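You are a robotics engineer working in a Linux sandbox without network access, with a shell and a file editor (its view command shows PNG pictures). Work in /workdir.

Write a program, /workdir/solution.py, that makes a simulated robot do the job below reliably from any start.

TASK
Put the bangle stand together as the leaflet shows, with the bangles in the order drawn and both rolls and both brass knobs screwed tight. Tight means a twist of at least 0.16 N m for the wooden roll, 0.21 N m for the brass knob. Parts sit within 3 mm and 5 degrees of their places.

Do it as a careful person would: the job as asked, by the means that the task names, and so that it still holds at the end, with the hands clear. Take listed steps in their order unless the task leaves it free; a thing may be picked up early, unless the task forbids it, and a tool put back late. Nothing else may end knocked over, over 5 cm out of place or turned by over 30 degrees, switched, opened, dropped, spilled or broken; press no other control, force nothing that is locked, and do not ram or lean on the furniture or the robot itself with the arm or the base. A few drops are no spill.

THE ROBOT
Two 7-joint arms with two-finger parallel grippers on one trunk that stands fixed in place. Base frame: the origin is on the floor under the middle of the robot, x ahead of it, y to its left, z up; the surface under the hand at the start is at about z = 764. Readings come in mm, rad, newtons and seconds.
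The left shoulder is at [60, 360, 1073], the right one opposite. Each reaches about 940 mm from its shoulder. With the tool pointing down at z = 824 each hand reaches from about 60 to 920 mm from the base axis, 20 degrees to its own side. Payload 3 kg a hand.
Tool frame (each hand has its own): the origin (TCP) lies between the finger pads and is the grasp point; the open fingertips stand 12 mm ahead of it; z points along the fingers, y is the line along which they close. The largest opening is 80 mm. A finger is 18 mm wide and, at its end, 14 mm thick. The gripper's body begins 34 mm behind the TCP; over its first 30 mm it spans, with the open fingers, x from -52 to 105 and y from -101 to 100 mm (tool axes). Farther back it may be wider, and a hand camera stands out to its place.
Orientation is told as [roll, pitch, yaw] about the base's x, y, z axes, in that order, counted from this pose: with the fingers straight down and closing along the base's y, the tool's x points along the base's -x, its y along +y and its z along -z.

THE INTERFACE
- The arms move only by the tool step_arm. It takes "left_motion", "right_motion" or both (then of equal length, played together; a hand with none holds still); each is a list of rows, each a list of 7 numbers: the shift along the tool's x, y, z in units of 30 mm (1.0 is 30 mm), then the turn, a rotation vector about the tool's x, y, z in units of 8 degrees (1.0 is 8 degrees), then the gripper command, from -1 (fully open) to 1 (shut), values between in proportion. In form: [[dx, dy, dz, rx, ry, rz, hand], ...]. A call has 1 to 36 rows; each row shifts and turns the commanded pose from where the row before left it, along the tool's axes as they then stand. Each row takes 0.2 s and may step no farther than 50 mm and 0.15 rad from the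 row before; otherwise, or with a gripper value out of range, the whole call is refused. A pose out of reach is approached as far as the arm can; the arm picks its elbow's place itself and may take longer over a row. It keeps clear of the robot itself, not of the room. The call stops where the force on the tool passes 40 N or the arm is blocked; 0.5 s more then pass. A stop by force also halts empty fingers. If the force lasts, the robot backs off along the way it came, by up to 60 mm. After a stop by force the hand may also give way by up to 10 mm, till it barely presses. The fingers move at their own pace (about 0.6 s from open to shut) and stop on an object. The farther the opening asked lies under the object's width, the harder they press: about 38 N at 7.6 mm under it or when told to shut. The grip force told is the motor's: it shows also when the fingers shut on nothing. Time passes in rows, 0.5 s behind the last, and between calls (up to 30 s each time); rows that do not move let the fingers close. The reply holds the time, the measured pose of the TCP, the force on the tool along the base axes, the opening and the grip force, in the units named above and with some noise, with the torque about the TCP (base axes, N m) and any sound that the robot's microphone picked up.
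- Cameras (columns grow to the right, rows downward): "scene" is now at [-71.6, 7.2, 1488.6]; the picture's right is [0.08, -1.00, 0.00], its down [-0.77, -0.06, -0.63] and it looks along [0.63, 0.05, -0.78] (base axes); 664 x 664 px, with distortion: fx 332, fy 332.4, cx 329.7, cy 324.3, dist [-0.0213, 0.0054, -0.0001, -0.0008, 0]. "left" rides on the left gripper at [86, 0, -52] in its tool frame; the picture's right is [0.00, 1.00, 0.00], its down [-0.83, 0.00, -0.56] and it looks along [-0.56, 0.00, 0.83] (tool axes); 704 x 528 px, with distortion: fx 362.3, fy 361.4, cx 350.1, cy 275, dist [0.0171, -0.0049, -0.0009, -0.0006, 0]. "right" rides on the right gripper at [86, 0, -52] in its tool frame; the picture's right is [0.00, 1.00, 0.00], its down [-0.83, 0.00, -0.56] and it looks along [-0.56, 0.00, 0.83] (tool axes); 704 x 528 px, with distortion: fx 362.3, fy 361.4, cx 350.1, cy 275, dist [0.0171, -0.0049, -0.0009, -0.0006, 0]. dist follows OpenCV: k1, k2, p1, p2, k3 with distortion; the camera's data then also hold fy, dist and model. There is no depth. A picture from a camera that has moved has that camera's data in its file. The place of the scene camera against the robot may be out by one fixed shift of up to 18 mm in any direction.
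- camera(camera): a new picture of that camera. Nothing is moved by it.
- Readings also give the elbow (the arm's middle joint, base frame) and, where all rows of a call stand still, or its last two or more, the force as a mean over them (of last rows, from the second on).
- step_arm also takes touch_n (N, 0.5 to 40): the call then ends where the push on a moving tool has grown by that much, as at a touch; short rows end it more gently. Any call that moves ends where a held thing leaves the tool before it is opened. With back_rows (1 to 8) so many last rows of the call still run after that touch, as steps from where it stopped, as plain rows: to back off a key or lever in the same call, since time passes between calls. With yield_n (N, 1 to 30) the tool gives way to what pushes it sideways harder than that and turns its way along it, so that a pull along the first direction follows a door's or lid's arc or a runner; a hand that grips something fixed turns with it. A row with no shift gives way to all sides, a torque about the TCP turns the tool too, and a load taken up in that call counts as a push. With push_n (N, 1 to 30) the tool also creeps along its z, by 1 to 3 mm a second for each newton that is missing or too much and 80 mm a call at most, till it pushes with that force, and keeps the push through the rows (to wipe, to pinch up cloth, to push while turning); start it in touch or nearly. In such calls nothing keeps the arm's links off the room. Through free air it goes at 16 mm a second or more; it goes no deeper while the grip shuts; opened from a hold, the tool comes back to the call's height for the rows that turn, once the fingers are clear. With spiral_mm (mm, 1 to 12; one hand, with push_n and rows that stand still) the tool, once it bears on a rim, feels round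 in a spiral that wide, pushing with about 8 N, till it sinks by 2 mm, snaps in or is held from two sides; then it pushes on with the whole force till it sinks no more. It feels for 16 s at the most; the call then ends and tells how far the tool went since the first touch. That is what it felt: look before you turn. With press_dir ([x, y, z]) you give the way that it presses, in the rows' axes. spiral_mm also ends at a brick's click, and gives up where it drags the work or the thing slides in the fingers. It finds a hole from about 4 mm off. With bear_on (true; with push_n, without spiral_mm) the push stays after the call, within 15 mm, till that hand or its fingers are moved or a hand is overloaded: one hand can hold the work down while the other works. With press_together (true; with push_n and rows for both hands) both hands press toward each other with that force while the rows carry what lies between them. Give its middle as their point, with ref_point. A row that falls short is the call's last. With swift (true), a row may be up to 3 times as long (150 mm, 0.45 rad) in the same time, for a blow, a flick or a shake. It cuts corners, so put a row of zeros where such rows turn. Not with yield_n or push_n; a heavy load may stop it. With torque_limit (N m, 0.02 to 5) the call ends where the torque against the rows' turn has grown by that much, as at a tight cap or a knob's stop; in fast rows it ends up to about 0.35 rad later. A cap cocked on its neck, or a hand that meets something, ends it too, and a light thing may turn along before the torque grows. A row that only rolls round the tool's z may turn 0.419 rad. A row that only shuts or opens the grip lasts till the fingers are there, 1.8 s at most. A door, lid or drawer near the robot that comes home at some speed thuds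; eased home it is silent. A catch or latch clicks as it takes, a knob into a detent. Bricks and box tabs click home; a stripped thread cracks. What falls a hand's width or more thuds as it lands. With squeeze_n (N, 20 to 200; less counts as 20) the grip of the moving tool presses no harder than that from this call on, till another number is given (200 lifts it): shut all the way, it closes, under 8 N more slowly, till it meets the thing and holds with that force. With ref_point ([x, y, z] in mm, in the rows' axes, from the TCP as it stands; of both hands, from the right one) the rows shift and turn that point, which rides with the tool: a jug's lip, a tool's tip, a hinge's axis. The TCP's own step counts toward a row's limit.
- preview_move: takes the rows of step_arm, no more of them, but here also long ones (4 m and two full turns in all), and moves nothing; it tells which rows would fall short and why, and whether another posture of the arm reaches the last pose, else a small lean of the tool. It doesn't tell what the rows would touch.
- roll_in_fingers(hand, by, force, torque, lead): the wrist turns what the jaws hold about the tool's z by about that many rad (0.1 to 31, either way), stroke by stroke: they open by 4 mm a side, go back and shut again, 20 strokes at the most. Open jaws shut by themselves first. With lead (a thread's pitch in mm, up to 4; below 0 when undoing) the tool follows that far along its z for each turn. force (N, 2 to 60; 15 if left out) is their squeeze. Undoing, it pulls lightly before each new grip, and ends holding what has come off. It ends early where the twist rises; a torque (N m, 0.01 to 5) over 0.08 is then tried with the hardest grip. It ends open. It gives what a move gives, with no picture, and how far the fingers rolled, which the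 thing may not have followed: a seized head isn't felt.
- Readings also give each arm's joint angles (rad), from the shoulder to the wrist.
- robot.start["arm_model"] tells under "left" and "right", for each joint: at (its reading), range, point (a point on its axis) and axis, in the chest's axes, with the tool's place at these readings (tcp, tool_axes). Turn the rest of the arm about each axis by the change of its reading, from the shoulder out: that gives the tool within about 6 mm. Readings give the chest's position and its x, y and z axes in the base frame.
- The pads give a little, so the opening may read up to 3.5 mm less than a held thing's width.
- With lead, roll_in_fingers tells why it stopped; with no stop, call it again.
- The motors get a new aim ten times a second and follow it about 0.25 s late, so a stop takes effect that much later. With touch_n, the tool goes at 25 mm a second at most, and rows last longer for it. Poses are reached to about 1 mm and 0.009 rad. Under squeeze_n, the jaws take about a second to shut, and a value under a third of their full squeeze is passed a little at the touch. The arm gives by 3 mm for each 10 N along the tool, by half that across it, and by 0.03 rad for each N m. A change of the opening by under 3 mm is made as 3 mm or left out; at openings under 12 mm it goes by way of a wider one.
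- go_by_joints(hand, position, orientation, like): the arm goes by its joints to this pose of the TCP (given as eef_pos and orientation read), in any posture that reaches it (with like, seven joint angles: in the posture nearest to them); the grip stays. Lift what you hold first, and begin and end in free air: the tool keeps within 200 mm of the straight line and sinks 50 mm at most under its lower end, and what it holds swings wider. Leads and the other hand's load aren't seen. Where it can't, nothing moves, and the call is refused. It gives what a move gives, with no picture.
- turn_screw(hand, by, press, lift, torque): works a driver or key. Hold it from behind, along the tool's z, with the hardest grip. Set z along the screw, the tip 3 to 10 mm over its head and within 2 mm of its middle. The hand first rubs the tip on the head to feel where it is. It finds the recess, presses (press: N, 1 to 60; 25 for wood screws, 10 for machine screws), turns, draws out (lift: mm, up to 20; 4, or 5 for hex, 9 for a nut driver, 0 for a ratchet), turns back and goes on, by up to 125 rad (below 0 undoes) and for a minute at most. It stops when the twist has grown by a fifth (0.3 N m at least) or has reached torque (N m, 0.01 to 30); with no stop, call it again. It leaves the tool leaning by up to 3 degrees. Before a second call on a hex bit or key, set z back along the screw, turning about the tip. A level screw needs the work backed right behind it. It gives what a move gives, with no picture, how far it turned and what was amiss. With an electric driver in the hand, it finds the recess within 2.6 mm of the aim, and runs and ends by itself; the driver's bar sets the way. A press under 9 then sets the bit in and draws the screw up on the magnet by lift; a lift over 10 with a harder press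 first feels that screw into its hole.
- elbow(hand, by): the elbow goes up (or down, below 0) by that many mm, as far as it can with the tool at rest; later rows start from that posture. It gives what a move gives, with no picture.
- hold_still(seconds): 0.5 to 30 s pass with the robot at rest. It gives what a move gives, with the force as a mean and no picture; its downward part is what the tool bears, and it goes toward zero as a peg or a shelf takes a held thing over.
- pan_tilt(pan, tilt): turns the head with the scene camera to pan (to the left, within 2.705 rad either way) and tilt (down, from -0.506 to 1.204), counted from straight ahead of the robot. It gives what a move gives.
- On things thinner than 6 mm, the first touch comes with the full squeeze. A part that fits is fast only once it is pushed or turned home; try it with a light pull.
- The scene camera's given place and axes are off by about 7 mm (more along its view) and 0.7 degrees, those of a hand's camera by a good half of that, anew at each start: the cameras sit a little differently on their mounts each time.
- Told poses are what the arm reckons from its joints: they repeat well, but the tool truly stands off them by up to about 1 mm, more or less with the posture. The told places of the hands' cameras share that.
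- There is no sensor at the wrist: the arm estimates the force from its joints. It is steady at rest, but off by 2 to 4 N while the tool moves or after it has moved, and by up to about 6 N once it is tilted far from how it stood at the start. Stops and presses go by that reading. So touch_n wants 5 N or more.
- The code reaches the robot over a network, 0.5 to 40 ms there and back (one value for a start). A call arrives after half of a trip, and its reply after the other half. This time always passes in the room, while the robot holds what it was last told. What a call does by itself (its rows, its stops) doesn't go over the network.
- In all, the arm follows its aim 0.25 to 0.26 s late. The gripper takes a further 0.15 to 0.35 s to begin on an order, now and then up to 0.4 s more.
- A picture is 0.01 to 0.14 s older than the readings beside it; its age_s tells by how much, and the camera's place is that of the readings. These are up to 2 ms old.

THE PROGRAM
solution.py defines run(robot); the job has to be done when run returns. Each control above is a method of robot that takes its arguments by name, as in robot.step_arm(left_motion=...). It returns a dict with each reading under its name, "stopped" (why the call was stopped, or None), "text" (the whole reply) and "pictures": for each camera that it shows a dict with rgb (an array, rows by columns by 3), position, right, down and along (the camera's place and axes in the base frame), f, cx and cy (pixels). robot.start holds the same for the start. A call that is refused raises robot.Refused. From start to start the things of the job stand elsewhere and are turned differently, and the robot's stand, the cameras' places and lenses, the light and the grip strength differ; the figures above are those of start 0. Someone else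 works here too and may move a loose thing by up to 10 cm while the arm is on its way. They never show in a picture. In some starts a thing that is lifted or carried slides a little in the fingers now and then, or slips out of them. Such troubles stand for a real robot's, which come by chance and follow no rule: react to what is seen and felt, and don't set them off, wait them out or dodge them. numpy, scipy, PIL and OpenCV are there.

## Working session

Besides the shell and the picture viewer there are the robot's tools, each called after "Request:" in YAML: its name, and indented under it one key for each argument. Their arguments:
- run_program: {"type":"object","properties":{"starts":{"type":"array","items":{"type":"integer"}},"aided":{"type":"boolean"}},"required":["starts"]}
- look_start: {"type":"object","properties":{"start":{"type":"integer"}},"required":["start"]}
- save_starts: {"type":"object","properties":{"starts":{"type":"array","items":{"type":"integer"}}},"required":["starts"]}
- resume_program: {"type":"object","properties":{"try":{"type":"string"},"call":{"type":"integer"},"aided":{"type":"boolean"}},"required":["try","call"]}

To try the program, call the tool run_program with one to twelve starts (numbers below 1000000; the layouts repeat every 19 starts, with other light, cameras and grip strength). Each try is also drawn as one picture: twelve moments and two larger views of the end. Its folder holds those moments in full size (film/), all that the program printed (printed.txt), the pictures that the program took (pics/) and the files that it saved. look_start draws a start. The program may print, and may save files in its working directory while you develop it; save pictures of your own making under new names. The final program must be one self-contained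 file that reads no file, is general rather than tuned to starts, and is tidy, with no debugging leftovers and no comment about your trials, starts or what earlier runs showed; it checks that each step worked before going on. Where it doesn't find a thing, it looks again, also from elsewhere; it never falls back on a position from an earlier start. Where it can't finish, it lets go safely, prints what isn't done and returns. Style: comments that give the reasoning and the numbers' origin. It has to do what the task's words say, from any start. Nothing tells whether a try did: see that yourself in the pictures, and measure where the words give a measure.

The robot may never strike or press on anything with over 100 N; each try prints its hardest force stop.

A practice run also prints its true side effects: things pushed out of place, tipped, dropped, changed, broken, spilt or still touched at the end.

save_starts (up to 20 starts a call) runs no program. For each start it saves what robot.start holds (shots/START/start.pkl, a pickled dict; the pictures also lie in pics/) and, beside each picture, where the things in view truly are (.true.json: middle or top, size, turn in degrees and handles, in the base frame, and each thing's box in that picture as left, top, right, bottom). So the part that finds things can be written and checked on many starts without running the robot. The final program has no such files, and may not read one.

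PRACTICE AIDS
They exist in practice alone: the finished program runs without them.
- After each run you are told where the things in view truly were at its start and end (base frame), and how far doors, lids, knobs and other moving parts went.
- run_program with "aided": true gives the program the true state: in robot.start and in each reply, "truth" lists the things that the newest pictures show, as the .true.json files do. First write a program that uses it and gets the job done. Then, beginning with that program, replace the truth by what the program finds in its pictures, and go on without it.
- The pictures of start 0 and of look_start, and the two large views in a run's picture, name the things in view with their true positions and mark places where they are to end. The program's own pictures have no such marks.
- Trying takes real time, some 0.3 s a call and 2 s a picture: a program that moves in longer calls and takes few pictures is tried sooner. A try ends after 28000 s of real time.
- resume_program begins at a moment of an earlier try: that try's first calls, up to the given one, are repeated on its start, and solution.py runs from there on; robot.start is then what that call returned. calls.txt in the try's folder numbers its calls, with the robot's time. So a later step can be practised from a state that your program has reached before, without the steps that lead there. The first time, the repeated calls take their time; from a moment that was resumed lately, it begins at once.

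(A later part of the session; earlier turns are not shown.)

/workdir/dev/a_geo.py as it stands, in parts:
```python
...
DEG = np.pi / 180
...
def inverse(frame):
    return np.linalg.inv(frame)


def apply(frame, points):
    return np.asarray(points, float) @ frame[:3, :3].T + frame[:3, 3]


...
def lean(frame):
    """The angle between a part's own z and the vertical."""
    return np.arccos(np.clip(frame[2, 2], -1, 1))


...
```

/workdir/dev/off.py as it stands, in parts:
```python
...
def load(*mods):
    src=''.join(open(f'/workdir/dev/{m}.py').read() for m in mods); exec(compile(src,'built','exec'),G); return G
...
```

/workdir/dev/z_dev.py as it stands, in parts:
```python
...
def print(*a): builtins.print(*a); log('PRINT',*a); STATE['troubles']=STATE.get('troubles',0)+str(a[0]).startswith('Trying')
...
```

```bash
cd /workdir/runs; sh() { awk -v a=$2 -v b=$3 '{n=substr($1,2)+0} n>=a && n<=b' $1/log.txt | sed -E "s/ q \[[^]]*\]//; s/yaw[-0-9.]*//" | cut -c1-${4:-210}; }; sh 017_start211 306 317; echo; sh 017_start213 345 356; echo; sh 017_start213 376 388; echo; sh 017_start213 793 804; echo;  sh 017_start213 823 834; grep SURVEY 017_start213/log.txt | cut -c1-520
```

```text
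[306 449]  direct red bangle [610.0, -210.0, 780.0] r[609.7, -210.3, 787.7] sw[-0.0, 0.0] roll-0.29
[307 450]    . r 1 1s  [599.5, -90.1, 862.2] F [-0.9, -0.5, -1.8] Tz -0.04 g 69.9 0.1  
[308 451]    . r 2 1s  [599.2, -90.2, 909.1] F [0.8, -0.3, -1.3] Tz -0.05 g 69.9 0.1  
[309 452]    . r 4 2s  [609.6, -210.5, 909.2] F [-0.3, 0.4, 1.2] Tz 0.0 g 69.9 0.1  
[310 453]    . r 1 1s  [610.1, -210.3, 867.3] F [-0.1, 1.5, -0.4] Tz 0.0 g 69.9 0.1  
[311 454]    . r 1 2s  [609.9, -210.4, 866.9] F [-0.6, 1.9, -0.1] Tz 0.0 g 69.9 0.0  
[312 454]   look 40 r[609.9, -210.4, 866.9] sw[0.0, 0.0] roll-0.28
[312 454]     fit1  0.62 moved[0.6, -0.2, -0.9] 0.3deg bangle@[610.3, -210.5, 779.1] lean0.0 err[-0.7, -0.5, -0.9] tilt0  
[312 454]     fit1  0.65 moved[0.4, 0.4, -4.0] 1.1deg bangle@[610.7, -210.1, 778.1] lean0.9 err[-0.3, -0.1, -1.9] tilt0  
[312 454]     fit1  0.65 moved[1.0, 0.3, -1.7] 1.3deg bangle@[610.7, -210.0, 778.0] lean1.1 err[-0.3, -0.0, -2.0] tilt0  
[312 454]     fit1  0.64 moved[1.0, 4.1, -0.5] 0.0deg knob@[705.3, -280.5, 783.2] lean0.0 err[-0.7, -0.5, 0.2] tilt0  
[312 454]     fit1  0.17 moved[1.1, 0.1, 0.0] 0.1deg knob@[706.5, -280.4, 782.9] lean180.0 err[0.5, -0.4, -0.1] tilt0  
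[312 454]     fit1  0.74 moved[2.1, -0.1, -5.3] 1.1deg knob@[707.5, -280.6, 780.9] lean1.1 err[1.5, -0.6, -2.1] tilt0  
[312 454]     fit1  0.75 moved[3.3, 3.9, -2.8] 1.1deg knob@[707.7, -280.7, 780.7] lean1.1 err[1.7, -0.7, -2.3] tilt0  
[313 454]  direct red bangle [610.0, -210.0, 779.0] r[610.3, -210.5, 787.5] sw[0.0, 0.0] roll-0.28
[314 455]    . r 1 1s  [610.0, -210.4, 866.9] F [-0.2, 1.9, 0.0] Tz 0.0 g 69.9 0.1  
[315 460]    . r 21 10s {'touch_n': 8} [611.3, -210.4, 799.0] F [-0.5, -1.7, 1.1] Tz 0.09 g 69.9 0.5 stopped in row 20 (right hand): the force on the tool changed by as much as was asked; the commanded pose now
[316 460]    . r 1 3s  [610.1, -210.2, 799.2] F [-0.3, -2.1, 0.9] Tz 0.1 g 69.9 0.1  
[317 461]    . r 2 2s  [609.4, -210.8, 867.8] F [0.6, 0.0, 0.0] Tz -0.01 g 69.9 0.0  
[317 461] PRINT Trying again, as the fingers did not get the red bangle.

[345 474]    . r 16 5s  [558.8, 150.3, 889.8] F [1.4, -0.9, 0.0] Tz -0.09 g 70.0 0.1  
[346 474]    . r 1 1s  [560.1, 149.5, 890.9] F [2.2, 0.7, -0.7] Tz -0.11 g 70.0 0.1  
[347 475]    . r 1 1s  [560.0, 150.3, 868.2] F [-0.6, 2.4, 1.5] Tz -0.02 g 70.0 0.1  
[348 476]    . r 1 1s  [560.2, 149.8, 867.8] F [0.0, 1.5, 0.8] Tz -0.01 g 70.0 0.1  
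[349 476]   look 44 r[560.2, 149.8, 867.8] sw[0.0, -0.0] roll-1.05
[349 476]     fit1  0.67 moved[0.4, 0.0, -0.8] 0.3deg bangle@[560.4, 150.4, 779.2] lean0.0 err[-0.6, 0.4, -0.8] tilt0  
[349 476]     fit1  0.69 moved[0.3, 0.2, -3.6] 0.5deg bangle@[560.6, 150.6, 778.6] lean0.4 err[-0.4, 0.6, -1.4] tilt0  
[349 476]     fit1  0.69 moved[0.7, 0.2, -1.6] 2.2deg bangle@[560.7, 150.6, 778.6] lean0.4 err[-0.3, 0.6, -1.4] tilt0  
[349 476]     fit1  0.69 moved[0.4, -0.7, -0.2] 0.1deg bangle@[565.3, 245.1, 779.8] lean0.1 err[-0.7, 0.1, -0.2] tilt0  
[349 476]     fit1  0.70 moved[-0.1, -0.2, -2.8] 0.6deg bangle@[565.1, 244.9, 779.9] lean0.6 err[-0.9, -0.1, -0.1] tilt0  
[349 476]     fit1  0.69 moved[0.5, -0.6, -0.4] 0.5deg bangle@[565.3, 245.2, 779.6] lean0.5 err[-0.7, 0.2, -0.4] tilt0  
[349 476]     fit1  0.65 moved[0.1, -0.5, -0.2] 0.1deg knob@[655.3, 220.1, 783.4] lean0.0 err[-0.7, 0.1, 0.4] tilt0  
[349 476]     fit1  0.18 moved[1.6, 1.9, 0.1] 0.0deg knob@[656.9, 221.9, 783.3] lean180.0 err[0.9, 1.9, 0.3] tilt0  
[349 476]     fit1  0.75 moved[0.7, 0.7, -4.2] 4.0deg knob@[656.0, 220.7, 782.3] lean4.1 err[-0.0, 0.7, -0.7] tilt0  
[349 476]     fit1  0.76 moved[1.4, 0.6, -1.8] 4.0deg knob@[656.5, 221.2, 781.8] lean4.0 err[0.5, 1.2, -1.2] tilt0  
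[350 476]  direct blue bangle [560.0, 150.0, 779.0] r[560.4, 150.4, 787.5] sw[-0.0, 0.0] roll-1.06
[351 477]    . r 1 1s  [561.4, 149.5, 866.6] F [1.0, 1.1, -0.1] Tz -0.01 g 70.0 0.1  
[352 482]    . r 21 7s {'touch_n': 8} [561.1, 149.6, 787.4] F [-0.6, -0.2, 0.1] Tz -0.06 g 70.0 0.1  
[353 483]    . r 1 1s  [561.1, 149.6, 787.4] F [-0.2, 0.5, -0.7] Tz -0.07 g 46.9 0.0  
[354 484]    . r 4 1s  [561.2, 149.6, 787.5] F [-0.1, 0.2, -0.5] Tz -0.06 g 46.9 0.1  
[355 485]    . r 1 1s  [561.2, 149.6, 787.5] F [-0.2, 0.3, -0.7] Tz -0.08 g 70.0 0.0  
[356 486]    . r 2 1s  [560.8, 150.1, 867.3] F [3.2, -1.4, -1.1] Tz -0.07 g 70.0 0.1  
[356 486] PRINT Trying again, as the fingers did not get the blue bangle.

[376 510]  direct blue bangle [631.0, 151.0, 780.0] l[631.2, 151.3, 787.8] sw[0.0, -0.0] roll0.35
[377 527]    . l 1 3s  [329.6, 482.1, 1079.8] F [0.6, -0.7, 0.4] Tz -0.04 g 69.7 0.0  
[378 530]    . l 11 5s  [631.9, 154.7, 867.5] F [-1.7, -1.1, -0.6] Tz -0.03 g 69.7 0.0  
[379 531]    . l 1 1s  [630.9, 151.2, 868.0] F [-1.6, -1.2, -0.7] Tz -0.04 g 69.7 0.0  
[380 532]    . l 1 2s  [630.8, 150.1, 868.3] F [-1.7, -0.7, 0.0] Tz 0.0 g 69.7 0.0  
[381 532]   look 49 l[630.8, 150.1, 868.3] sw[-0.0, -0.0] roll0.35
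[381 532]     fit1  0.69 moved[-0.4, -0.8, -0.4] 0.7deg bangle@[630.7, 150.5, 779.6] lean0.0 err[-0.3, -0.5, -0.4] tilt0  
[381 532]     fit1  0.68 moved[0.1, -0.2, -3.4] 0.7deg bangle@[630.9, 150.4, 779.2] lean0.2 err[-0.1, -0.6, -0.8] tilt0  
[381 532]     fit1  0.68 moved[-0.2, -0.9, -0.7] 0.8deg bangle@[630.9, 150.4, 779.1] lean0.2 err[-0.1, -0.6, -0.9] tilt0  
[381 532]     fit1  0.61 moved[0.2, -0.8, -0.2] 0.4deg knob@[655.5, 220.1, 783.4] lean0.0 err[-0.5, 0.1, 0.4] tilt0  
[381 532]     fit1  0.33 moved[-3.7, -0.4, -0.3] 0.3deg knob@[651.8, 219.7, 782.8] lean180.0 err[-4.2, -0.3, -0.2] tilt0  
[381 532]     fit1  0.65 moved[0.3, 0.1, -3.7] 0.9deg knob@[655.8, 220.2, 782.7] lean0.8 err[-0.2, 0.2, -0.3] tilt0  
[381 532]     fit1  0.66 moved[0.7, -0.7, -1.2] 0.8deg knob@[656.1, 220.2, 782.3] lean0.8 err[0.1, 0.2, -0.7] tilt0  
[382 532]  direct blue bangle [631.0, 151.0, 780.0] l[630.7, 150.5, 787.6] sw[0.0, 0.0] roll0.34
[383 534]    . l 1 1s  [630.7, 149.2, 868.2] F [-1.7, -0.9, -0.6] Tz -0.04 g 69.7 0.1  
[384 538]    . l 21 6s {'touch_n': 8} [630.8, 149.7, 788.6] F [-1.0, -1.1, -0.4] Tz -0.02 g 69.7 0.1  
[385 539]    . l 1 3s  [630.8, 149.8, 788.7] F [-1.0, -1.0, -0.5] Tz -0.01 g 57.5 36.1  
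[386 540]    . l 2 3s  [631.0, 148.9, 823.6] F [-2.8, -0.9, 0.1] Tz -0.04 g 57.5 36.2  
[387 542]    . l 4 4s  [629.7, 149.3, 918.4] F [-1.0, -2.5, -1.4] Tz 0.01 g 57.5 35.8  
[388 543]    . l 9 2s  [608.7, 74.5, 918.3] F [0.2, -1.1, 0.2] Tz -0.03 g 46.8 0.0 stopped in row 3 (left hand): the held thing left the tool; the commanded pose is now the measured one ['heard: thud']
[388 543] PRINT Trying again, as the blue bangle slipped out of the fingers.

[793 1055]    . l 15 6s  [330.4, 479.6, 1078.8] F [1.7, -2.1, 0.3] Tz -0.03 g 39.1 0.1  
[794 1055]  direct knob [656.0, -280.0, 783.0] r[655.9, -280.1, 788.0] sw[-0.0, -0.0] roll-0.92
[795 1056]    . r 1 2s  [329.1, -480.1, 1079.9] F [2.6, -0.3, -1.2] Tz -0.17 g 39.1 0.1  
[796 1059]    . r 10 4s  [654.8, -280.5, 867.6] F [1.7, -0.6, 0.5] Tz -0.04 g 39.1 0.0  
[797 1060]    . r 1 1s  [655.3, -280.0, 867.6] F [2.6, -0.4, -1.0] Tz -0.01 g 39.1 0.0  
[798 1060]   look 106 r[655.3, -280.0, 867.6] sw[-0.0, -0.0] roll-0.92
[798 1060]     fit1  0.69 moved[0.1, -0.0, -0.5] 0.3deg knob@[656.0, -280.1, 783.2] lean0.0 err[0.0, -0.1, 0.2] tilt0  
[798 1060]     fit1  0.34 moved[-5.6, 1.1, -0.1] 0.2deg knob@[650.4, -279.0, 782.8] lean180.0 err[-5.6, 1.0, -0.2] tilt0  
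[798 1060]     fit1  0.74 moved[0.7, 0.0, -4.4] 1.1deg knob@[656.7, -280.1, 781.8] lean1.1 err[0.7, -0.1, -1.2] tilt0  
[798 1060]     fit1  0.75 moved[1.0, 0.0, -1.7] 1.0deg knob@[656.9, -280.1, 781.5] lean0.9 err[0.9, -0.1, -1.5] tilt0  
[799 1060]  direct knob [656.0, -280.0, 783.0] r[656.0, -280.1, 788.0] sw[-0.0, -0.0] roll-0.91
[800 1061]    . r 1 1s  [655.3, -280.1, 867.7] F [2.7, -0.4, -1.0] Tz -0.01 g 39.1 0.0  
[801 1065]    . r 21 9s {'touch_n': 8} [655.7, -280.2, 788.2] F [1.4, -0.2, -0.6] Tz -0.05 g 39.1 0.1  
[802 1066]    . r 1 5s  [655.2, -280.1, 788.4] F [1.9, 0.4, -0.2] Tz -0.05 g 27.2 35.8  
[803 1067]    . r 2 4s  [654.5, -280.4, 822.7] F [0.7, -0.8, -2.8] Tz 0.0 g 27.2 36.1  
[804 1070]    . r 25 9s  [610.6, -206.4, 864.3] F [1.3, 0.8, -0.9] Tz -0.11 g 16.2 0.1 stopped in row 12 (right hand): the held thing left the tool; the commanded pose is now the measured one 
[804 1070] PRINT Trying again, as the knob slipped out of the fingers.

[823 1095]  direct knob [618.0, -218.0, 784.0] r[617.9, -218.1, 788.4] sw[-0.0, -0.0] roll-1.04
[824 1108]    . r 1 3s  [330.1, -479.8, 1079.7] F [2.2, 0.6, -0.6] Tz -0.13 g 38.8 0.0  
[825 1111]    . r 10 6s  [618.2, -219.5, 868.9] F [1.8, 0.0, -1.8] Tz -0.07 g 38.8 0.2  
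[826 1113]    . r 1 2s  [617.3, -218.2, 867.8] F [1.7, 0.2, -1.9] Tz 0.01 g 38.8 0.0  
[827 1113]   look 111 r[617.3, -218.2, 867.8] sw[0.0, -0.0] roll-1.04
[827 1113]     fit1  0.68 moved[-0.5, 0.2, -0.6] 0.2deg knob@[617.4, -217.9, 783.0] lean0.0 err[0.4, 0.1, 0.0] tilt0  
[827 1113]     fit1  0.39 moved[-5.8, -1.3, -0.1] 0.2deg knob@[611.6, -219.2, 782.7] lean180.0 err[-5.4, -1.2, -0.3] tilt0  
[827 1113]     fit1  0.76 moved[1.1, 0.0, -4.9] 0.8deg knob@[618.5, -217.9, 781.1] lean0.8 err[1.5, 0.1, -1.9] tilt0  
[827 1113]     fit1  0.75 moved[0.8, 0.3, -2.8] 1.1deg knob@[618.7, -217.9, 780.7] lean1.1 err[1.7, 0.1, -2.3] tilt0  
[828 1113]  direct knob [617.0, -218.0, 783.0] r[617.4, -217.9, 787.9] sw[-0.0, -0.0] roll-1.05
[829 1114]    . r 1 1s  [617.3, -218.3, 867.9] F [1.7, 0.3, -1.8] Tz -0.02 g 38.8 0.1  
[830 1119]    . r 21 8s {'touch_n': 8} [616.7, -217.4, 787.9] F [1.1, -0.1, -0.7] Tz 0.01 g 38.8 0.1  
[831 1120]    . r 1 3s  [617.4, -218.3, 788.0] F [1.4, 0.5, 0.2] Tz -0.03 g 26.4 36.6  
[832 1121]    . r 2 3s  [616.6, -218.0, 822.5] F [1.6, -0.2, -0.8] Tz 0.0 g 26.4 36.5  
[833 1122]    . r 2 3s  [617.2, -217.8, 857.4] F [2.0, -0.4, -2.7] Tz -0.07 g 26.4 36.2  
[834 1124]    . r 25 7s  [595.7, -181.6, 877.8] F [1.1, -1.0, -3.4] Tz -0.05 g 15.8 0.0 stopped in row 9 (right hand): the held thing left the tool; the commanded pose is now the measured one 
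[834 1124] PRINT Trying again, as the knob slipped out of the fingers.
[20 32] SURVEY True real 100 leaflet [847.0, 51.0, 897.0] L0 | base [545.0, -30.0, 782.0] L0 | bar [708.0, -109.0, 778.0] L0 | red bangle [560.0, -210.0, 780.0] L0 | white bangle [361.0, -217.0, 771.0] L0 | purple bangle [565.0, 246.0, 780.0] L0 | blue bangle [560.0, 150.0, 780.0] L0 | yellow bangle [469.0, 246.0, 780.0] L0 | green bangle [476.0, -365.0, 780.0] L0 | knob [655.0, 221.0, 784.0] L0 | knob [656.0, -280.0, 783.0] L0 | roll [730.0, -248.0, 794.0] L90 | roll [741.0, 180.0, 793.0] L90
[375 510] SURVEY True real 1343 leaflet [848.0, 52.0, 898.0] L1 | base [551.0, -30.0, 781.0] L0 | roll [555.0, 27.0, 824.0] L0 | roll [547.0, -88.0, 824.0] L0 | red bangle [555.0, 27.0, 798.0] L0 | bar [708.0, -109.0, 778.0] L0 | purple bangle [566.0, 246.0, 780.0] L0 | white bangle [360.0, -217.0, 771.0] L0 | blue bangle [631.0, 151.0, 780.0] L0 | green bangle [477.0, -365.0, 780.0] L0 | yellow bangle [470.0, 246.0, 780.0] L0 | knob [655.0, 221.0, 783.0] L0 | knob [656.0, -280.0, 784.0] L0
[406 566] SURVEY True real 1452 leaflet [847.0, 51.0, 897.0] L0 | base [551.0, -31.0, 782.0] L0 | roll [555.0, 27.0, 825.0] L0 | roll [547.0, -89.0, 825.0] L0 | red bangle [555.0, 27.0, 799.0] L0 | bar [708.0, -109.0, 778.0] L0 | yellow bangle [470.0, 246.0, 780.0] L0 | purple bangle [565.0, 246.0, 780.0] L0 | white bangle [360.0, -217.0, 771.0] L0 | green bangle [476.0, -365.0, 780.0] L0 | blue bangle [622.0, 111.0, 780.0] L0 | knob [656.0, 221.0, 783.0] L0 | knob [656.0, -280.0, 783.0] L0
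[822 1095] SURVEY True real 3047 leaflet [846.0, 51.0, 897.0] L0 | base [549.0, -30.0, 781.0] L0 | roll [551.0, 28.0, 824.0] L0 | roll [547.0, -88.0, 825.0] L0 | red bangle [551.0, 28.0, 798.0] L0 | blue bangle [548.0, -88.0, 799.0] L0 | yellow bangle [551.0, 28.0, 812.0] L0 | white bangle [547.0, -88.0, 813.0] L0 | green bangle [551.0, 28.0, 826.0] L0 | purple bangle [547.0, -88.0, 827.0] L0 | bar [549.0, -30.0, 863.0] L0 | knob [551.0, 28.0, 880.0] L0 | knob [618.0, -218.0, 784.0] L0
[851 1146] SURVEY True real 3152 leaflet [849.0, 51.0, 898.0] L1 | base [550.0, -30.0, 781.0] L0 | roll [552.0, 28.0, 824.0] L0 | roll [548.0, -88.0, 824.0] L0 | red bangle [552.0, 28.0, 798.0] L0 | blue bangle [548.0, -88.0, 798.0] L0 | yellow bangle [552.0, 28.0, 812.0] L0 | white bangle [548.0, -88.0, 812.0] L0 | green bangle [552.0, 28.0, 826.0] L0 | purple bangle [548.0, -88.0, 826.0] L0 | bar [550.0, -30.0, 863.0] L0 | knob [552.0, 28.0, 880.0] L0 | knob [600.0, -189.0, 784.0] L0
```

```bash
cd /workdir/runs; for d in 017_*; do echo $d; grep -E "PINCH|SEATED|STEP cent" $d/log.txt | tail -14 | cut -c1-200; done
```

```text
017_start210
[474 642]  PINCHED roll[552,75] roll[549,-41] red[0,-1] yel[1,-2] blu[0,-1] whi[0,-1]
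[474 642]   SEATED white bangle [-0.3, -0.8, 0.1] true [0.0, -1.0]
[505 674]   SEATED green bangle [0.9, -0.8, -0.0] true [-0.1, 5.0]
[536 711]   SEATED purple bangle [0.8, -1.1, 0.0] true [1.0, -1.0]
[819 1081] STEP centring of the bangles left real 3514
[819 1081]  PINCHPLAN [('right', -30), ('left', -120)]
[842 1106]  PINCHED roll[554,78] roll[551,-38] red[1,-1] yel[1,-1] gre[0,1] blu[0,0] whi[0,0] pur[1,0]
[868 1136]  PINCHED roll[553,76] roll[550,-40] red[0,-1] yel[0,-1] gre[0,0] blu[0,-1] whi[0,0] pur[1,-1]
[868 1136]   SEATED green bangle [-0.4, 0.0, 0.1] true [0.0, 0.0]
[868 1136] STEP centring of the bangles right real 3715
[868 1136]  PINCHPLAN [('left', 38), ('right', 128)]
[887 1160]  PINCHED roll[553,76] roll[550,-40] red[0,-1] yel[0,-1] gre[0,0] blu[0,-1] whi[0,0] pur[2,1]
[909 1186]  PINCHED roll[553,76] roll[550,-40] red[0,-1] yel[0,-1] gre[0,0] blu[0,-1] whi[0,0] pur[-1,2]
[909 1186]   SEATED purple bangle [-0.9, 1.5, 0.1] true [-1.0, 2.0]
017_start211
[567 766]  PINCHED roll[606,25] roll[600,-91] red[0,-1] yel[0,-1] gre[0,0] blu[0,0] whi[1,0]
[591 796]  PINCHED roll[604,22] roll[599,-94] red[0,0] yel[0,0] gre[0,0] blu[-1,1] whi[0,1]
[591 796]   SEATED green bangle [0.2, -0.7, 0.0] true [0.0, 0.0]
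[625 832]   SEATED purple bangle [0.1, -2.0, 0.0] true [0.1, -2.0]
[915 1216] STEP centring of the bangles left real 3875
[915 1216]  PINCHPLAN [('right', -38), ('left', -128)]
[940 1243]  PINCHED roll[601,26] roll[599,-90] red[1,-1] yel[1,-1] gre[2,-2] blu[-1,-3] whi[0,-2] pur[0,-4]
[961 1270]  PINCHED roll[598,24] roll[598,-92] red[1,0] yel[1,0] gre[1,0] blu[-1,-3] whi[0,-2] pur[0,-4]
[961 1270]   SEATED green bangle [0.6, -0.5, 0.0] true [1.0, 0.0]
[961 1270] STEP centring of the bangles right real 4068
[961 1270]  PINCHPLAN [('left', 30), ('right', 120)]
[985 1299]  PINCHED roll[598,24] roll[598,-92] red[1,0] yel[1,0] gre[1,0] blu[-2,-1] whi[-1,-1] pur[2,2]
[1005 1324]  PINCHED roll[598,24] roll[598,-92] red[1,0] yel[1,0] gre[1,0] blu[1,0] whi[1,0] pur[0,2]
[1005 1324]   SEATED purple bangle [-0.6, 1.5, 0.0] true [-0.0, 2.0]
017_start212
[506 664]  PINCHPLAN [('left', 38), ('right', 128)]
[527 685]  PINCHED roll[549,76] roll[547,-40] red[1,1] yel[0,-1] gre[0,0] blu[0,0] whi[-3,-2] pur[0,1]
[548 710]  PINCHED roll[549,76] roll[546,-40] red[1,1] yel[0,-1] gre[0,0] blu[1,0] whi[0,0] pur[-1,0]
[548 710]   SEATED purple bangle [-0.9, 0.5, -0.0] true [-1.0, -0.0]
[830 1094] STEP centring of the bangles left real 3445
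[830 1094]  PINCHPLAN [('right', -30), ('left', -120)]
[857 1122]  PINCHED roll[554,78] roll[548,-38] red[0,1] yel[0,0] gre[0,0] blu[1,-1] whi[1,-1] pur[0,0]
[878 1148]  PINCHED roll[553,77] roll[548,-39] red[0,0] yel[0,-1] gre[0,-1] blu[0,-1] whi[0,-1] pur[-1,0]
[878 1148]   SEATED green bangle [-0.0, -0.5, 0.1] true [0.0, -1.0]
[878 1148] STEP centring of the bangles right real 3614
[878 1148]  PINCHPLAN [('left', 38), ('right', 128)]
[903 1177]  PINCHED roll[553,77] roll[548,-38] red[0,1] yel[0,0] gre[0,0] blu[0,0] whi[0,-1] pur[1,1]
[923 1202]  PINCHED roll[553,77] roll[548,-38] red[0,1] yel[0,0] gre[0,0] blu[0,0] whi[0,0] pur[0,1]
[923 1202]   SEATED purple bangle [-0.2, 1.1, 0.1] true [-0.0, 1.0]
017_start213
[590 792]  PINCHPLAN [('left', 38), ('right', 128)]
[609 812]  PINCHED roll[555,27] roll[547,-89] red[0,0] yel[0,0] gre[0,1] blu[1,1] whi[0,-1] pur[2,1]
[634 842]  PINCHED roll[555,27] roll[547,-88] red[0,0] yel[0,0] gre[0,2] blu[0,0] whi[0,-1] pur[-1,2]
[634 842]   SEATED purple bangle [-0.8, 1.9, -0.0] true [-1.1, 1.9]
[973 1326] STEP centring of the bangles left real 3959
[973 1326]  PINCHPLAN [('right', -38), ('left', -128)]
[995 1350]  PINCHED roll[552,30] roll[551,-86] red[2,-2] yel[2,-2] gre[2,-1] blu[0,-2] whi[0,-3] pur[-1,0]
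[1021 1380]  PINCHED roll[548,25] roll[549,-91] red[1,0] yel[1,0] gre[1,0] blu[0,-1] whi[0,-2] pur[-1,1]
[1021 1380]   SEATED green bangle [0.6, 0.4, 0.1] true [1.0, -0.0]
[1021 1380] STEP centring of the bangles right real 4157
[1021 1380]  PINCHPLAN [('left', 30), ('right', 120)]
[1042 1408]  PINCHED roll[548,25] roll[549,-91] red[1,0] yel[1,0] gre[1,0] blu[0,0] whi[-1,0] pur[2,1]
[1059 1431]  PINCHED roll[548,25] roll[549,-91] red[1,0] yel[1,0] gre[1,0] blu[-1,0] whi[0,0] pur[-1,1]
[1059 1431]   SEATED purple bangle [-1.2, 1.2, 0.1] true [-1.0, 1.0]
```

```bash
cd /workdir/runs; sh() { awk -v a=$2 -v b=$3 '{n=substr($1,2)+0} n>=a && n<=b' $1/log.txt | sed -E "s/yaw[-0-9.]*//" | cut -c1-${4:-210}; }; sh 017_start213 995 1021; echo; sh 017_start211 940 961
```

```text
[995 1350]   look 131 r[483.7, 82.0, 840.3] sw[-40.0, -52.0] roll-0.47
[995 1350]     fit1 base+roll+roll+bar 0.58 moved[1.7, -1.8, -1.1] 0.8deg base@[551.6, -28.3, 787.9] lean0.3 err[0.6, -0.3, -1.1] tilt0  hd-0.9
[995 1350]     fit1 roll+roll 0.72 moved[-0.1, 0.1, 0.2] 0.3deg base@[551.5, -28.1, 788.1] lean0.3 err[0.5, -0.1, -0.9] tilt0  hd-0.6
[995 1350]  PINCHED roll[552,30] roll[551,-86] red[2,-2] yel[2,-2] gre[2,-1] blu[0,-2] whi[0,-3] pur[-1,0]
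[996 1351]    . l 1 2s  [329.3, 479.9, 1078.8] F [-0.2, -1.5, -0.1] Tz -0.15 g 79.7 0.1 q [-0.7, -0.9, 0.2, 2.8, 0.2, 1.2, -0.6]  
[997 1357]    . r 25 10s  [329.9, -480.2, 1080.6] F [2.6, 1.8, -1.7] Tz -0.03 g 79.9 0.0 q [0.3, -1.0, -0.6, 2.7, -0.5, 1.4, 0.1]  
[998 1361]    . l 14 7s  [600.2, 93.6, 836.8] F [2.5, -1.1, 0.8] Tz -0.5 g 79.7 0.0 q [-0.3, 0.9, 0.6, 1.6, 0.6, 1.3, 0.8]  
[999 1361]    . l 1 1s  [604.0, 94.6, 840.7] F [1.4, -0.9, 1.1] Tz -0.43 g 79.7 0.1 q [-0.3, 0.9, 0.6, 1.6, 0.6, 1.3, 0.8]  
[1000 1362]    . l 1 1s  [603.8, 94.5, 840.7] F [1.3, -0.9, 1.1] Tz -0.42 g 79.7 0.0 q [-0.3, 0.9, 0.6, 1.6, 0.6, 1.3, 0.8]  
[1001 1362]   look 132 l[603.8, 94.5, 840.7] sw[-52.0, 41.0] roll0.80
[1001 1362]     fit1 base+roll+roll+bar 0.62 moved[-1.2, -1.7, -0.4] 0.6deg base@[550.2, -29.8, 788.6] lean0.2 err[-0.8, -1.8, -0.4] tilt0  hd-1.1
[1001 1362]     fit1 roll+roll 0.71 moved[0.1, 0.2, 0.2] 0.3deg base@[550.4, -29.6, 788.8] lean0.2 err[-0.6, -1.6, -0.2] tilt0  hd-0.9
[1002 1363]    . l 2 2s  [574.0, 55.7, 816.5] F [0.3, -2.2, 2.2] Tz -0.4 g 79.7 0.1 q [-0.2, 1.0, 0.6, 1.7, 0.6, 1.2, 0.8]  
[1003 1366]    . l 9 7s {'touch_n': 8} [555.0, 32.9, 810.5] F [4.0, 1.3, 3.2] Tz -0.42 g 79.7 0.0 q [-0.2, 0.9, 0.6, 1.7, 0.6, 1.2, 0.8]  
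[1004 1366]    . l 1 6s  [554.9, 32.5, 810.5] F [3.5, 1.9, 3.0] Tz -0.37 g 79.7 0.0 q [-0.2, 0.9, 0.6, 1.7, 0.6, 1.2, 0.8]  
[1005 1367]    . l 1 6s  [554.1, 31.2, 810.9] F [4.5, 1.5, 6.5] Tz -0.46 g 79.7 0.0 q [-0.2, 0.9, 0.6, 1.7, 0.6, 1.2, 0.8]  
[1006 1368]    . l 1 7s  [553.9, 31.3, 810.6] F [3.7, 1.5, 7.7] Tz -0.41 g 79.7 0.0 q [-0.2, 0.9, 0.6, 1.7, 0.6, 1.2, 0.8]  
[1007 1368]    . l 1 6s  [551.7, 29.5, 809.5] F [3.4, 0.1, 6.0] Tz -0.39 g 79.7 0.0 q [-0.2, 0.9, 0.6, 1.7, 0.6, 1.2, 0.8]  
[1008 1369]    . l 1 5s  [552.4, 30.3, 808.4] F [3.4, -1.5, 4.0] Tz -0.5 g 79.7 0.1 q [-0.2, 1.0, 0.6, 1.7, 0.6, 1.2, 0.8]  
[1009 1370]    . l 1 4s  [552.5, 30.5, 808.5] F [3.1, -1.9, 3.2] Tz -0.51 g 79.7 0.0 q [-0.2, 1.0, 0.6, 1.7, 0.6, 1.2, 0.8]  
[1010 1371]    . l 1 7s  [552.6, 30.1, 808.5] F [3.6, -0.3, 1.9] Tz -0.45 g 59.8 0.4 q [-0.2, 1.0, 0.6, 1.7, 0.6, 1.2, 0.8]  
[1011 1372]    . l 1 8s  [552.7, 30.2, 808.6] F [3.3, -1.7, 2.6] Tz -0.49 g 79.9 0.1 q [-0.2, 1.0, 0.6, 1.7, 0.6, 1.2, 0.8]  
[1012 1373]    . l 1 3s  [552.1, 29.7, 819.8] F [2.9, -1.0, 0.7] Tz -0.52 g 79.9 0.1 q [-0.2, 0.9, 0.6, 1.7, 0.6, 1.2, 0.8]  
[1013 1374]    . l 1 1s  [552.6, 30.2, 821.3] F [3.4, -1.5, 1.4] Tz -0.57 g 79.9 0.1 q [-0.2, 0.9, 0.6, 1.7, 0.6, 1.2, 0.8]  
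[1014 1374]    . l 1 1s  [553.3, 30.9, 820.5] F [2.2, -2.0, 1.5] Tz -0.51 g 79.9 0.1 q [-0.2, 0.9, 0.6, 1.7, 0.6, 1.2, 0.8]  
[1015 1375]    . l 1 6s  [553.2, 29.9, 820.5] F [2.0, -2.2, 1.9] Tz -0.52 g 59.8 0.0 q [-0.2, 0.9, 0.6, 1.7, 0.6, 1.2, 0.8]  
[1016 1377]    . l 1 5s  [553.2, 29.9, 820.5] F [2.1, -2.2, 1.9] Tz -0.52 g 79.9 0.0 q [-0.2, 0.9, 0.6, 1.7, 0.6, 1.2, 0.8]  
[1017 1378]    . l 1 2s  [571.9, 53.2, 819.4] F [2.0, -0.8, 2.9] Tz -0.4 g 79.9 0.0 q [-0.2, 1.0, 0.6, 1.7, 0.6, 1.2, 0.8]  
[1018 1378]    . l 1 1s  [573.0, 55.1, 820.7] F [1.5, -0.9, 2.4] Tz -0.33 g 79.9 0.1 q [-0.2, 1.0, 0.6, 1.7, 0.6, 1.2, 0.8]  
[1019 1379]    . l 2 2s  [602.0, 93.5, 840.0] F [1.1, -2.6, 1.2] Tz -0.45 g 79.9 0.0 q [-0.3, 0.9, 0.6, 1.6, 0.5, 1.3, 0.8]  
[1020 1380]    . l 1 1s  [602.2, 93.6, 840.0] F [1.1, -2.7, 1.2] Tz -0.47 g 79.9 0.0 q [-0.3, 0.9, 0.6, 1.6, 0.5, 1.3, 0.8]  
[1021 1380]   look 133 l[602.2, 93.6, 840.0] sw[-52.0, 41.0] roll0.79
[1021 1380]     fit1 base+roll+roll+bar 0.60 moved[-2.9, -4.9, -0.4] 0.7deg base@[547.4, -34.5, 788.6] lean0.1 err[-1.6, -1.5, -0.4] tilt0  hd-0.2
[1021 1380]     fit1 roll+roll 0.69 moved[0.2, 0.2, 0.2] 0.3deg base@[547.6, -34.3, 788.7] lean0.1 err[-1.4, -1.3, -0.3] tilt0  hd0.1
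[1021 1380]  PINCHED roll[548,25] roll[549,-91] red[1,0] yel[1,0] gre[1,0] blu[0,-1] whi[0,-2] pur[-1,1]
[1021 1380]     fit1  0.75 moved[0.6, 0.4, 0.1] 0.0deg bangle@[548.2, 24.2, 827.8] lean0.1 err[-0.8, -0.8, -0.2] tilt0  
[1021 1380]   SEATED green bangle [0.6, 0.4, 0.1] true [1.0, -0.0]
[1021 1380] DONE base@[547.6, -34.3, 788.7] lean0.1 err[-1.4, -1.3, -0.3] tilt0  | knob@[547.9, -92.2, 881.4] lean0.1 err[-1.1, -1.2, -0.6] tilt0 yaw-127.0
[1021 1380] STEP centring of the bangles right real 4157
[1021 1380]  PINCHPLAN [('left', 30), ('right', 120)]

[940 1243]   look 121 r[533.2, 77.8, 839.6] sw[-40.0, -52.0] roll-0.41
[940 1243]     fit1 base+roll+roll+bar 0.58 moved[1.6, -1.7, -0.4] 0.7deg base@[600.7, -32.8, 788.6] lean0.2 err[0.7, -0.8, -0.4] tilt0  hd-0.9
[940 1243]     fit1 roll+roll 0.60 moved[-0.2, -0.0, 0.4] 0.1deg base@[600.5, -32.8, 789.1] lean0.2 err[0.5, -0.8, 0.1] tilt0  hd-0.9
[940 1243]  PINCHED roll[601,26] roll[599,-90] red[1,-1] yel[1,-1] gre[2,-2] blu[-1,-3] whi[0,-2] pur[0,-4]
[941 1245]    . l 1 3s  [330.4, 479.4, 1080.1] F [1.8, -1.5, -1.8] Tz -0.09 g 80.0 0.0 q [-0.5, -0.8, 0.1, 2.8, 0.1, 1.2, -0.5]  
[942 1251]    . r 25 10s  [329.7, -479.8, 1079.2] F [1.2, -0.4, -0.3] Tz -0.01 g 80.0 0.0 q [0.4, -1.1, -0.7, 2.7, -0.6, 1.4, 0.1]  
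[943 1254]    . l 14 7s  [652.9, 90.7, 837.7] F [1.7, 0.0, 2.6] Tz -0.15 g 80.0 0.1 q [-0.1, 1.1, 0.4, 1.3, 0.6, 1.5, 0.9]  
[944 1255]    . l 1 2s  [652.3, 90.9, 840.1] F [2.0, -1.4, 0.4] Tz -0.42 g 80.0 0.0 q [-0.1, 1.1, 0.4, 1.3, 0.6, 1.5, 0.8]  
[945 1256]    . l 1 2s  [652.3, 90.9, 839.9] F [2.0, -1.5, 0.4] Tz -0.43 g 80.0 0.1 q [-0.1, 1.1, 0.4, 1.3, 0.6, 1.5, 0.8]  
[946 1256]   look 122 l[652.3, 90.9, 839.9] sw[-52.0, 41.0] roll0.77
[946 1256]     fit1 base+roll+roll+bar 0.61 moved[-1.9, -0.4, -0.4] 0.2deg base@[598.6, -33.3, 788.6] lean0.2 err[-1.4, -1.3, -0.4] tilt0  hd-0.9
[946 1256]     fit1 roll+roll 0.71 moved[0.5, 0.2, 0.2] 0.1deg base@[599.1, -33.2, 788.8] lean0.2 err[-0.9, -1.2, -0.2] tilt0  hd-0.8
[947 1257]    . l 2 3s  [621.2, 51.9, 816.1] F [2.4, 0.3, -2.0] Tz -0.28 g 80.0 0.1 q [-0.1, 1.0, 0.4, 1.4, 0.6, 1.4, 0.8]  
[948 1259]    . l 9 7s {'touch_n': 8} [603.7, 28.2, 810.3] F [3.6, 3.1, 2.2] Tz -0.29 g 80.0 0.1 q [-0.1, 1.0, 0.5, 1.5, 0.7, 1.3, 0.8]  
[949 1260]    . l 1 5s  [603.6, 28.2, 810.2] F [3.8, 3.1, 1.8] Tz -0.31 g 80.0 0.1 q [-0.1, 1.0, 0.5, 1.5, 0.7, 1.3, 0.8]  
[950 1261]    . l 1 6s  [601.5, 27.6, 810.2] F [3.8, 3.0, 0.8] Tz -0.28 g 80.0 0.1 q [-0.1, 1.0, 0.5, 1.5, 0.7, 1.3, 0.8]  
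[951 1262]    . l 1 9s  [601.6, 27.7, 810.3] F [3.1, 2.1, 1.6] Tz -0.27 g 60.0 0.0 q [-0.1, 1.0, 0.5, 1.5, 0.7, 1.3, 0.8]  
[952 1263]    . l 1 14s  [601.8, 28.1, 810.4] F [1.5, 0.4, -0.7] Tz -0.27 g 80.0 0.1 q [-0.1, 1.0, 0.5, 1.5, 0.7, 1.3, 0.8]  
[953 1264]    . l 1 5s  [600.7, 26.1, 819.1] F [2.3, -0.4, -1.2] Tz -0.51 g 80.0 0.1 q [-0.1, 1.0, 0.5, 1.5, 0.7, 1.3, 0.8]  
[954 1265]    . l 1 2s  [600.7, 27.3, 821.1] F [1.7, 0.1, -0.4] Tz -0.25 g 80.0 0.1 q [-0.1, 1.0, 0.5, 1.5, 0.7, 1.3, 0.8]  
[955 1266]    . l 1 2s  [602.0, 27.4, 821.0] F [2.8, 0.9, -0.8] Tz -0.3 g 80.0 0.0 q [-0.1, 1.0, 0.5, 1.5, 0.7, 1.3, 0.8]  
[956 1267]    . l 1 7s  [602.0, 27.4, 820.9] F [2.8, 0.9, -0.8] Tz -0.3 g 60.0 0.0 q [-0.1, 1.0, 0.5, 1.5, 0.7, 1.3, 0.8]  
[957 1268]    . l 1 6s  [602.0, 27.4, 821.0] F [2.9, 0.8, -0.8] Tz -0.31 g 80.0 0.1 q [-0.1, 1.0, 0.5, 1.5, 0.7, 1.3, 0.8]  
[958 1269]    . l 1 2s  [620.9, 52.4, 821.9] F [2.5, -1.5, 1.0] Tz -0.43 g 80.0 0.1 q [-0.1, 1.0, 0.4, 1.4, 0.7, 1.4, 0.8]  
[959 1270]    . l 2 2s  [650.5, 89.9, 840.2] F [2.7, -1.4, 0.2] Tz -0.47 g 80.0 0.1 q [-0.1, 1.0, 0.4, 1.3, 0.6, 1.5, 0.8]  
[960 1270]    . l 1 1s  [650.7, 89.9, 840.3] F [2.6, -1.0, 0.3] Tz -0.44 g 80.0 0.1 q [-0.1, 1.0, 0.4, 1.3, 0.6, 1.5, 0.8]  
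[961 1270]   look 123 l[650.7, 89.9, 840.3] sw[-52.0, 41.0] roll0.77
[961 1270]     fit1 base+roll+roll+bar 0.65 moved[-1.5, -1.8, -0.3] 0.8deg base@[597.6, -35.0, 788.7] lean0.4 err[-0.4, -1.0, -0.3] tilt0  hd-0.1
[961 1270]     fit1 roll+roll 0.72 moved[0.2, 0.1, -0.0] 0.0deg base@[597.8, -34.9, 788.7] lean0.4 err[-0.2, -0.9, -0.3] tilt0  hd-0.1
[961 1270]  PINCHED roll[598,24] roll[598,-92] red[1,0] yel[1,0] gre[1,0] blu[-1,-3] whi[0,-2] pur[0,-4]
[961 1270]     fit1  0.75 moved[0.6, -0.5, 0.0] 0.0deg bangle@[598.3, 22.7, 827.4] lean0.4 err[-0.7, -1.3, -0.6] tilt0  
[961 1270]   SEATED green bangle [0.6, -0.5, 0.0] true [1.0, 0.0]
[961 1270] DONE base@[597.8, -34.9, 788.7] lean0.4 err[-0.2, -0.9, -0.3] tilt0  | knob@[597.2, -92.5, 881.6] lean0.4 err[-0.8, -0.5, -0.4] tilt0 yaw102.0
[961 1270] STEP centring of the bangles right real 4068
[961 1270]  PINCHPLAN [('left', 30), ('right', 120)]
```

```bash
cd /workdir/dev; export OMP_NUM_THREADS=1 OPENBLAS_NUM_THREADS=1; python3 - <<'E'
from rv import *
import glob
for D in sorted(glob.glob('/workdir/runs/01[56]_*')):
    d=pickle.load(open(D+'/room.pk','rb')); TT={t['name']:t for n in range(1,5) for t in pickle.load(open(f'{D}/v{n:03}.pkl','rb'))['truth'] or []}
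    o=[]
    for k,n,f in d['loose']:
        if k=='bangle' and (lean(f)>0.03 or TT[n]['tilt'] or abs(f[2,3]+7-TT[n]['centre'][2])>2.5):
            o.append(f"{n} {apply(f,(0,0,7)).round(0).tolist()} L{lean(f)/DEG:.0f} true {TT[n]['centre']} t{TT[n]['tilt']} edge {(apply(inverse(d['board']),f[:3,3])[0]+170).round()}")
    print(D[-3:],o)
E
cat rv.py off.py
```

```text
190 ['white bangle [441.0, -227.0, 771.0] L10 true [444.0, -228.0, 777.0] t12 edge -16.0']
191 []
192 ['white bangle [444.0, -175.0, 773.0] L11 true [445.0, -175.0, 777.0] t12 edge -15.0']
193 []
194 []
195 []
196 []
197 []
198 ['green bangle [540.0, -371.0, 776.0] L9 true [542.0, -370.0, 777.0] t11 edge -18.0']
199 ['white bangle [500.0, -277.0, 771.0] L0 true [505.0, -275.0, 779.0] t16 edge -8.0']
200 ['green bangle [593.0, -346.0, 783.0] L2 true [593.0, -345.0, 780.0] t0 edge 27.0']
201 ['white bangle [544.0, -287.0, 772.0] L6 true [544.0, -286.0, 777.0] t11 edge -20.0', 'green bangle [538.0, -177.0, 775.0] L8 true [538.0, -177.0, 776.0] t10 edge -22.0']
202 ['green bangle [434.0, -283.0, 773.0] L5 true [436.0, -280.0, 776.0] t10 edge -25.0']
203 []
204 ['white bangle [433.0, -201.0, 773.0] L9 true [434.0, -201.0, 776.0] t9 edge -25.0']
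205 []
206 []
207 []
208 ['green bangle [497.0, -296.0, 779.0] L3 true [500.0, -295.0, 780.0] t0 edge 89.0', 'white bangle [399.0, -295.0, 771.0] L0 true [404.0, -294.0, 779.0] t15 edge -10.0']
from off import *
import cv2
g=load('a_geo','b_shapes','c_fit','d_see'); globals().update({k:v for k,v in g.items() if not k.startswith('__')})
def vload(d,n):
    e=pickle.load(open(f'/workdir/runs/{d}/v{n:03}.pkl','rb')); v=View(e['hand'],e['pic'],e['camera'],e['tool'],e['gap']); v.truth=e['truth']; v.e=e; return v
def roomof(v):
    e=v.e; r=Room(); r.board_hue=dict(e['hue']); r.clutter=e['clutter']
    for k in('board','leaflet','base'):
        if e[k] is not None: setattr(r,k,Part(k,e[k]))
    for l in('built','loose'):
        for k,n,f in e[l]:
            p=Part(k,f); p.name=n; getattr(r,l).append(p)
    return r
import sys,pickle,glob,os,time
import numpy as np
G={}
def load(*mods):
    src=''.join(open(f'/workdir/dev/{m}.py').read() for m in mods); exec(compile(src,'built','exec'),G); return G
R0=np.diag([-1.,1,-1])
def P(position,R):
    T=np.eye(4); T[:3,:3]=R; T[:3,3]=position; return T
from scipy.spatial.transform import Rotation as Rot
def campose(p): 
    u,_,vt=np.linalg.svd(np.array([p['right'],p['down'],p['along']]).T); return P(p['position'],u@vt)
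def toolpose(r,h): return P(r[h+'_eef_pos'],Rot.from_euler('xyz',r[h+'_orientation']).as_matrix()@R0)
def truepose(t):
    n=t['name'].split()[-1]; c=np.array(t['centre']); yaw=np.radians(t['yaw']+90)
    h=dict(base=16,bangle=7,bar=6,knob=10.5,roll=44.5,board=4.5)[n]
    z=t['foot_top_z'][0] if t['tilt']==0 else c[2]-h
    return n,P([c[0],c[1],z],Rot.from_rotvec([0,0,yaw]).as_matrix())
def draw(view,items,scale=1,others=()):
    import cv2
    im=cv2.resize(np.ascontiguousarray(view.lens['rgb'][:,:,::-1]),None,fx=scale,fy=scale,interpolation=cv2.INTER_CUBIC)
    for shape,fr in items:
        p,_=G['edges_seen'](shape,fr,view,list(others))
        for u in view.project(p): cv2.circle(im,tuple(np.int32(np.round(((u+.5)*scale-.5)*16))),12,(0,255,0),-1,cv2.LINE_AA,4)
    return im
def views(d,pat='*',cal=None):
    cal=cal or pickle.load(open('/workdir/dev/cal.pkl','rb'))
    for f in sorted(glob.glob(f'{d}/{pat}.pkl')):
        h=f[:-4].split('_')[-1]
        if h not in('left','right'): continue
        e=pickle.load(open(f,'rb')); tool=toolpose(e['last'],h)
        v=G['View'](h,e['pic'],tool@cal[d,h][1],tool,e['last'][h+'_finger_gap']); v.truth=e['truth']; v.name=f[-40:]; v.h=h
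        yield v
def crop(v,im,c,half,scale):
    import cv2
    u=v.project(np.array(c,float))*scale; return cv2.getRectSubPix(im,(2*half,2*half),tuple(map(float,u)))[::-1,::-1]
def grid(ims,cols,out='/workdir/v/m.png'):
    import cv2
    ims=list(ims)+[ims[0]*0]*(-len(ims)%cols); cv2.imwrite(out,np.vstack([np.hstack(ims[i:i+cols]) for i in range(0,len(ims),cols)]))
```

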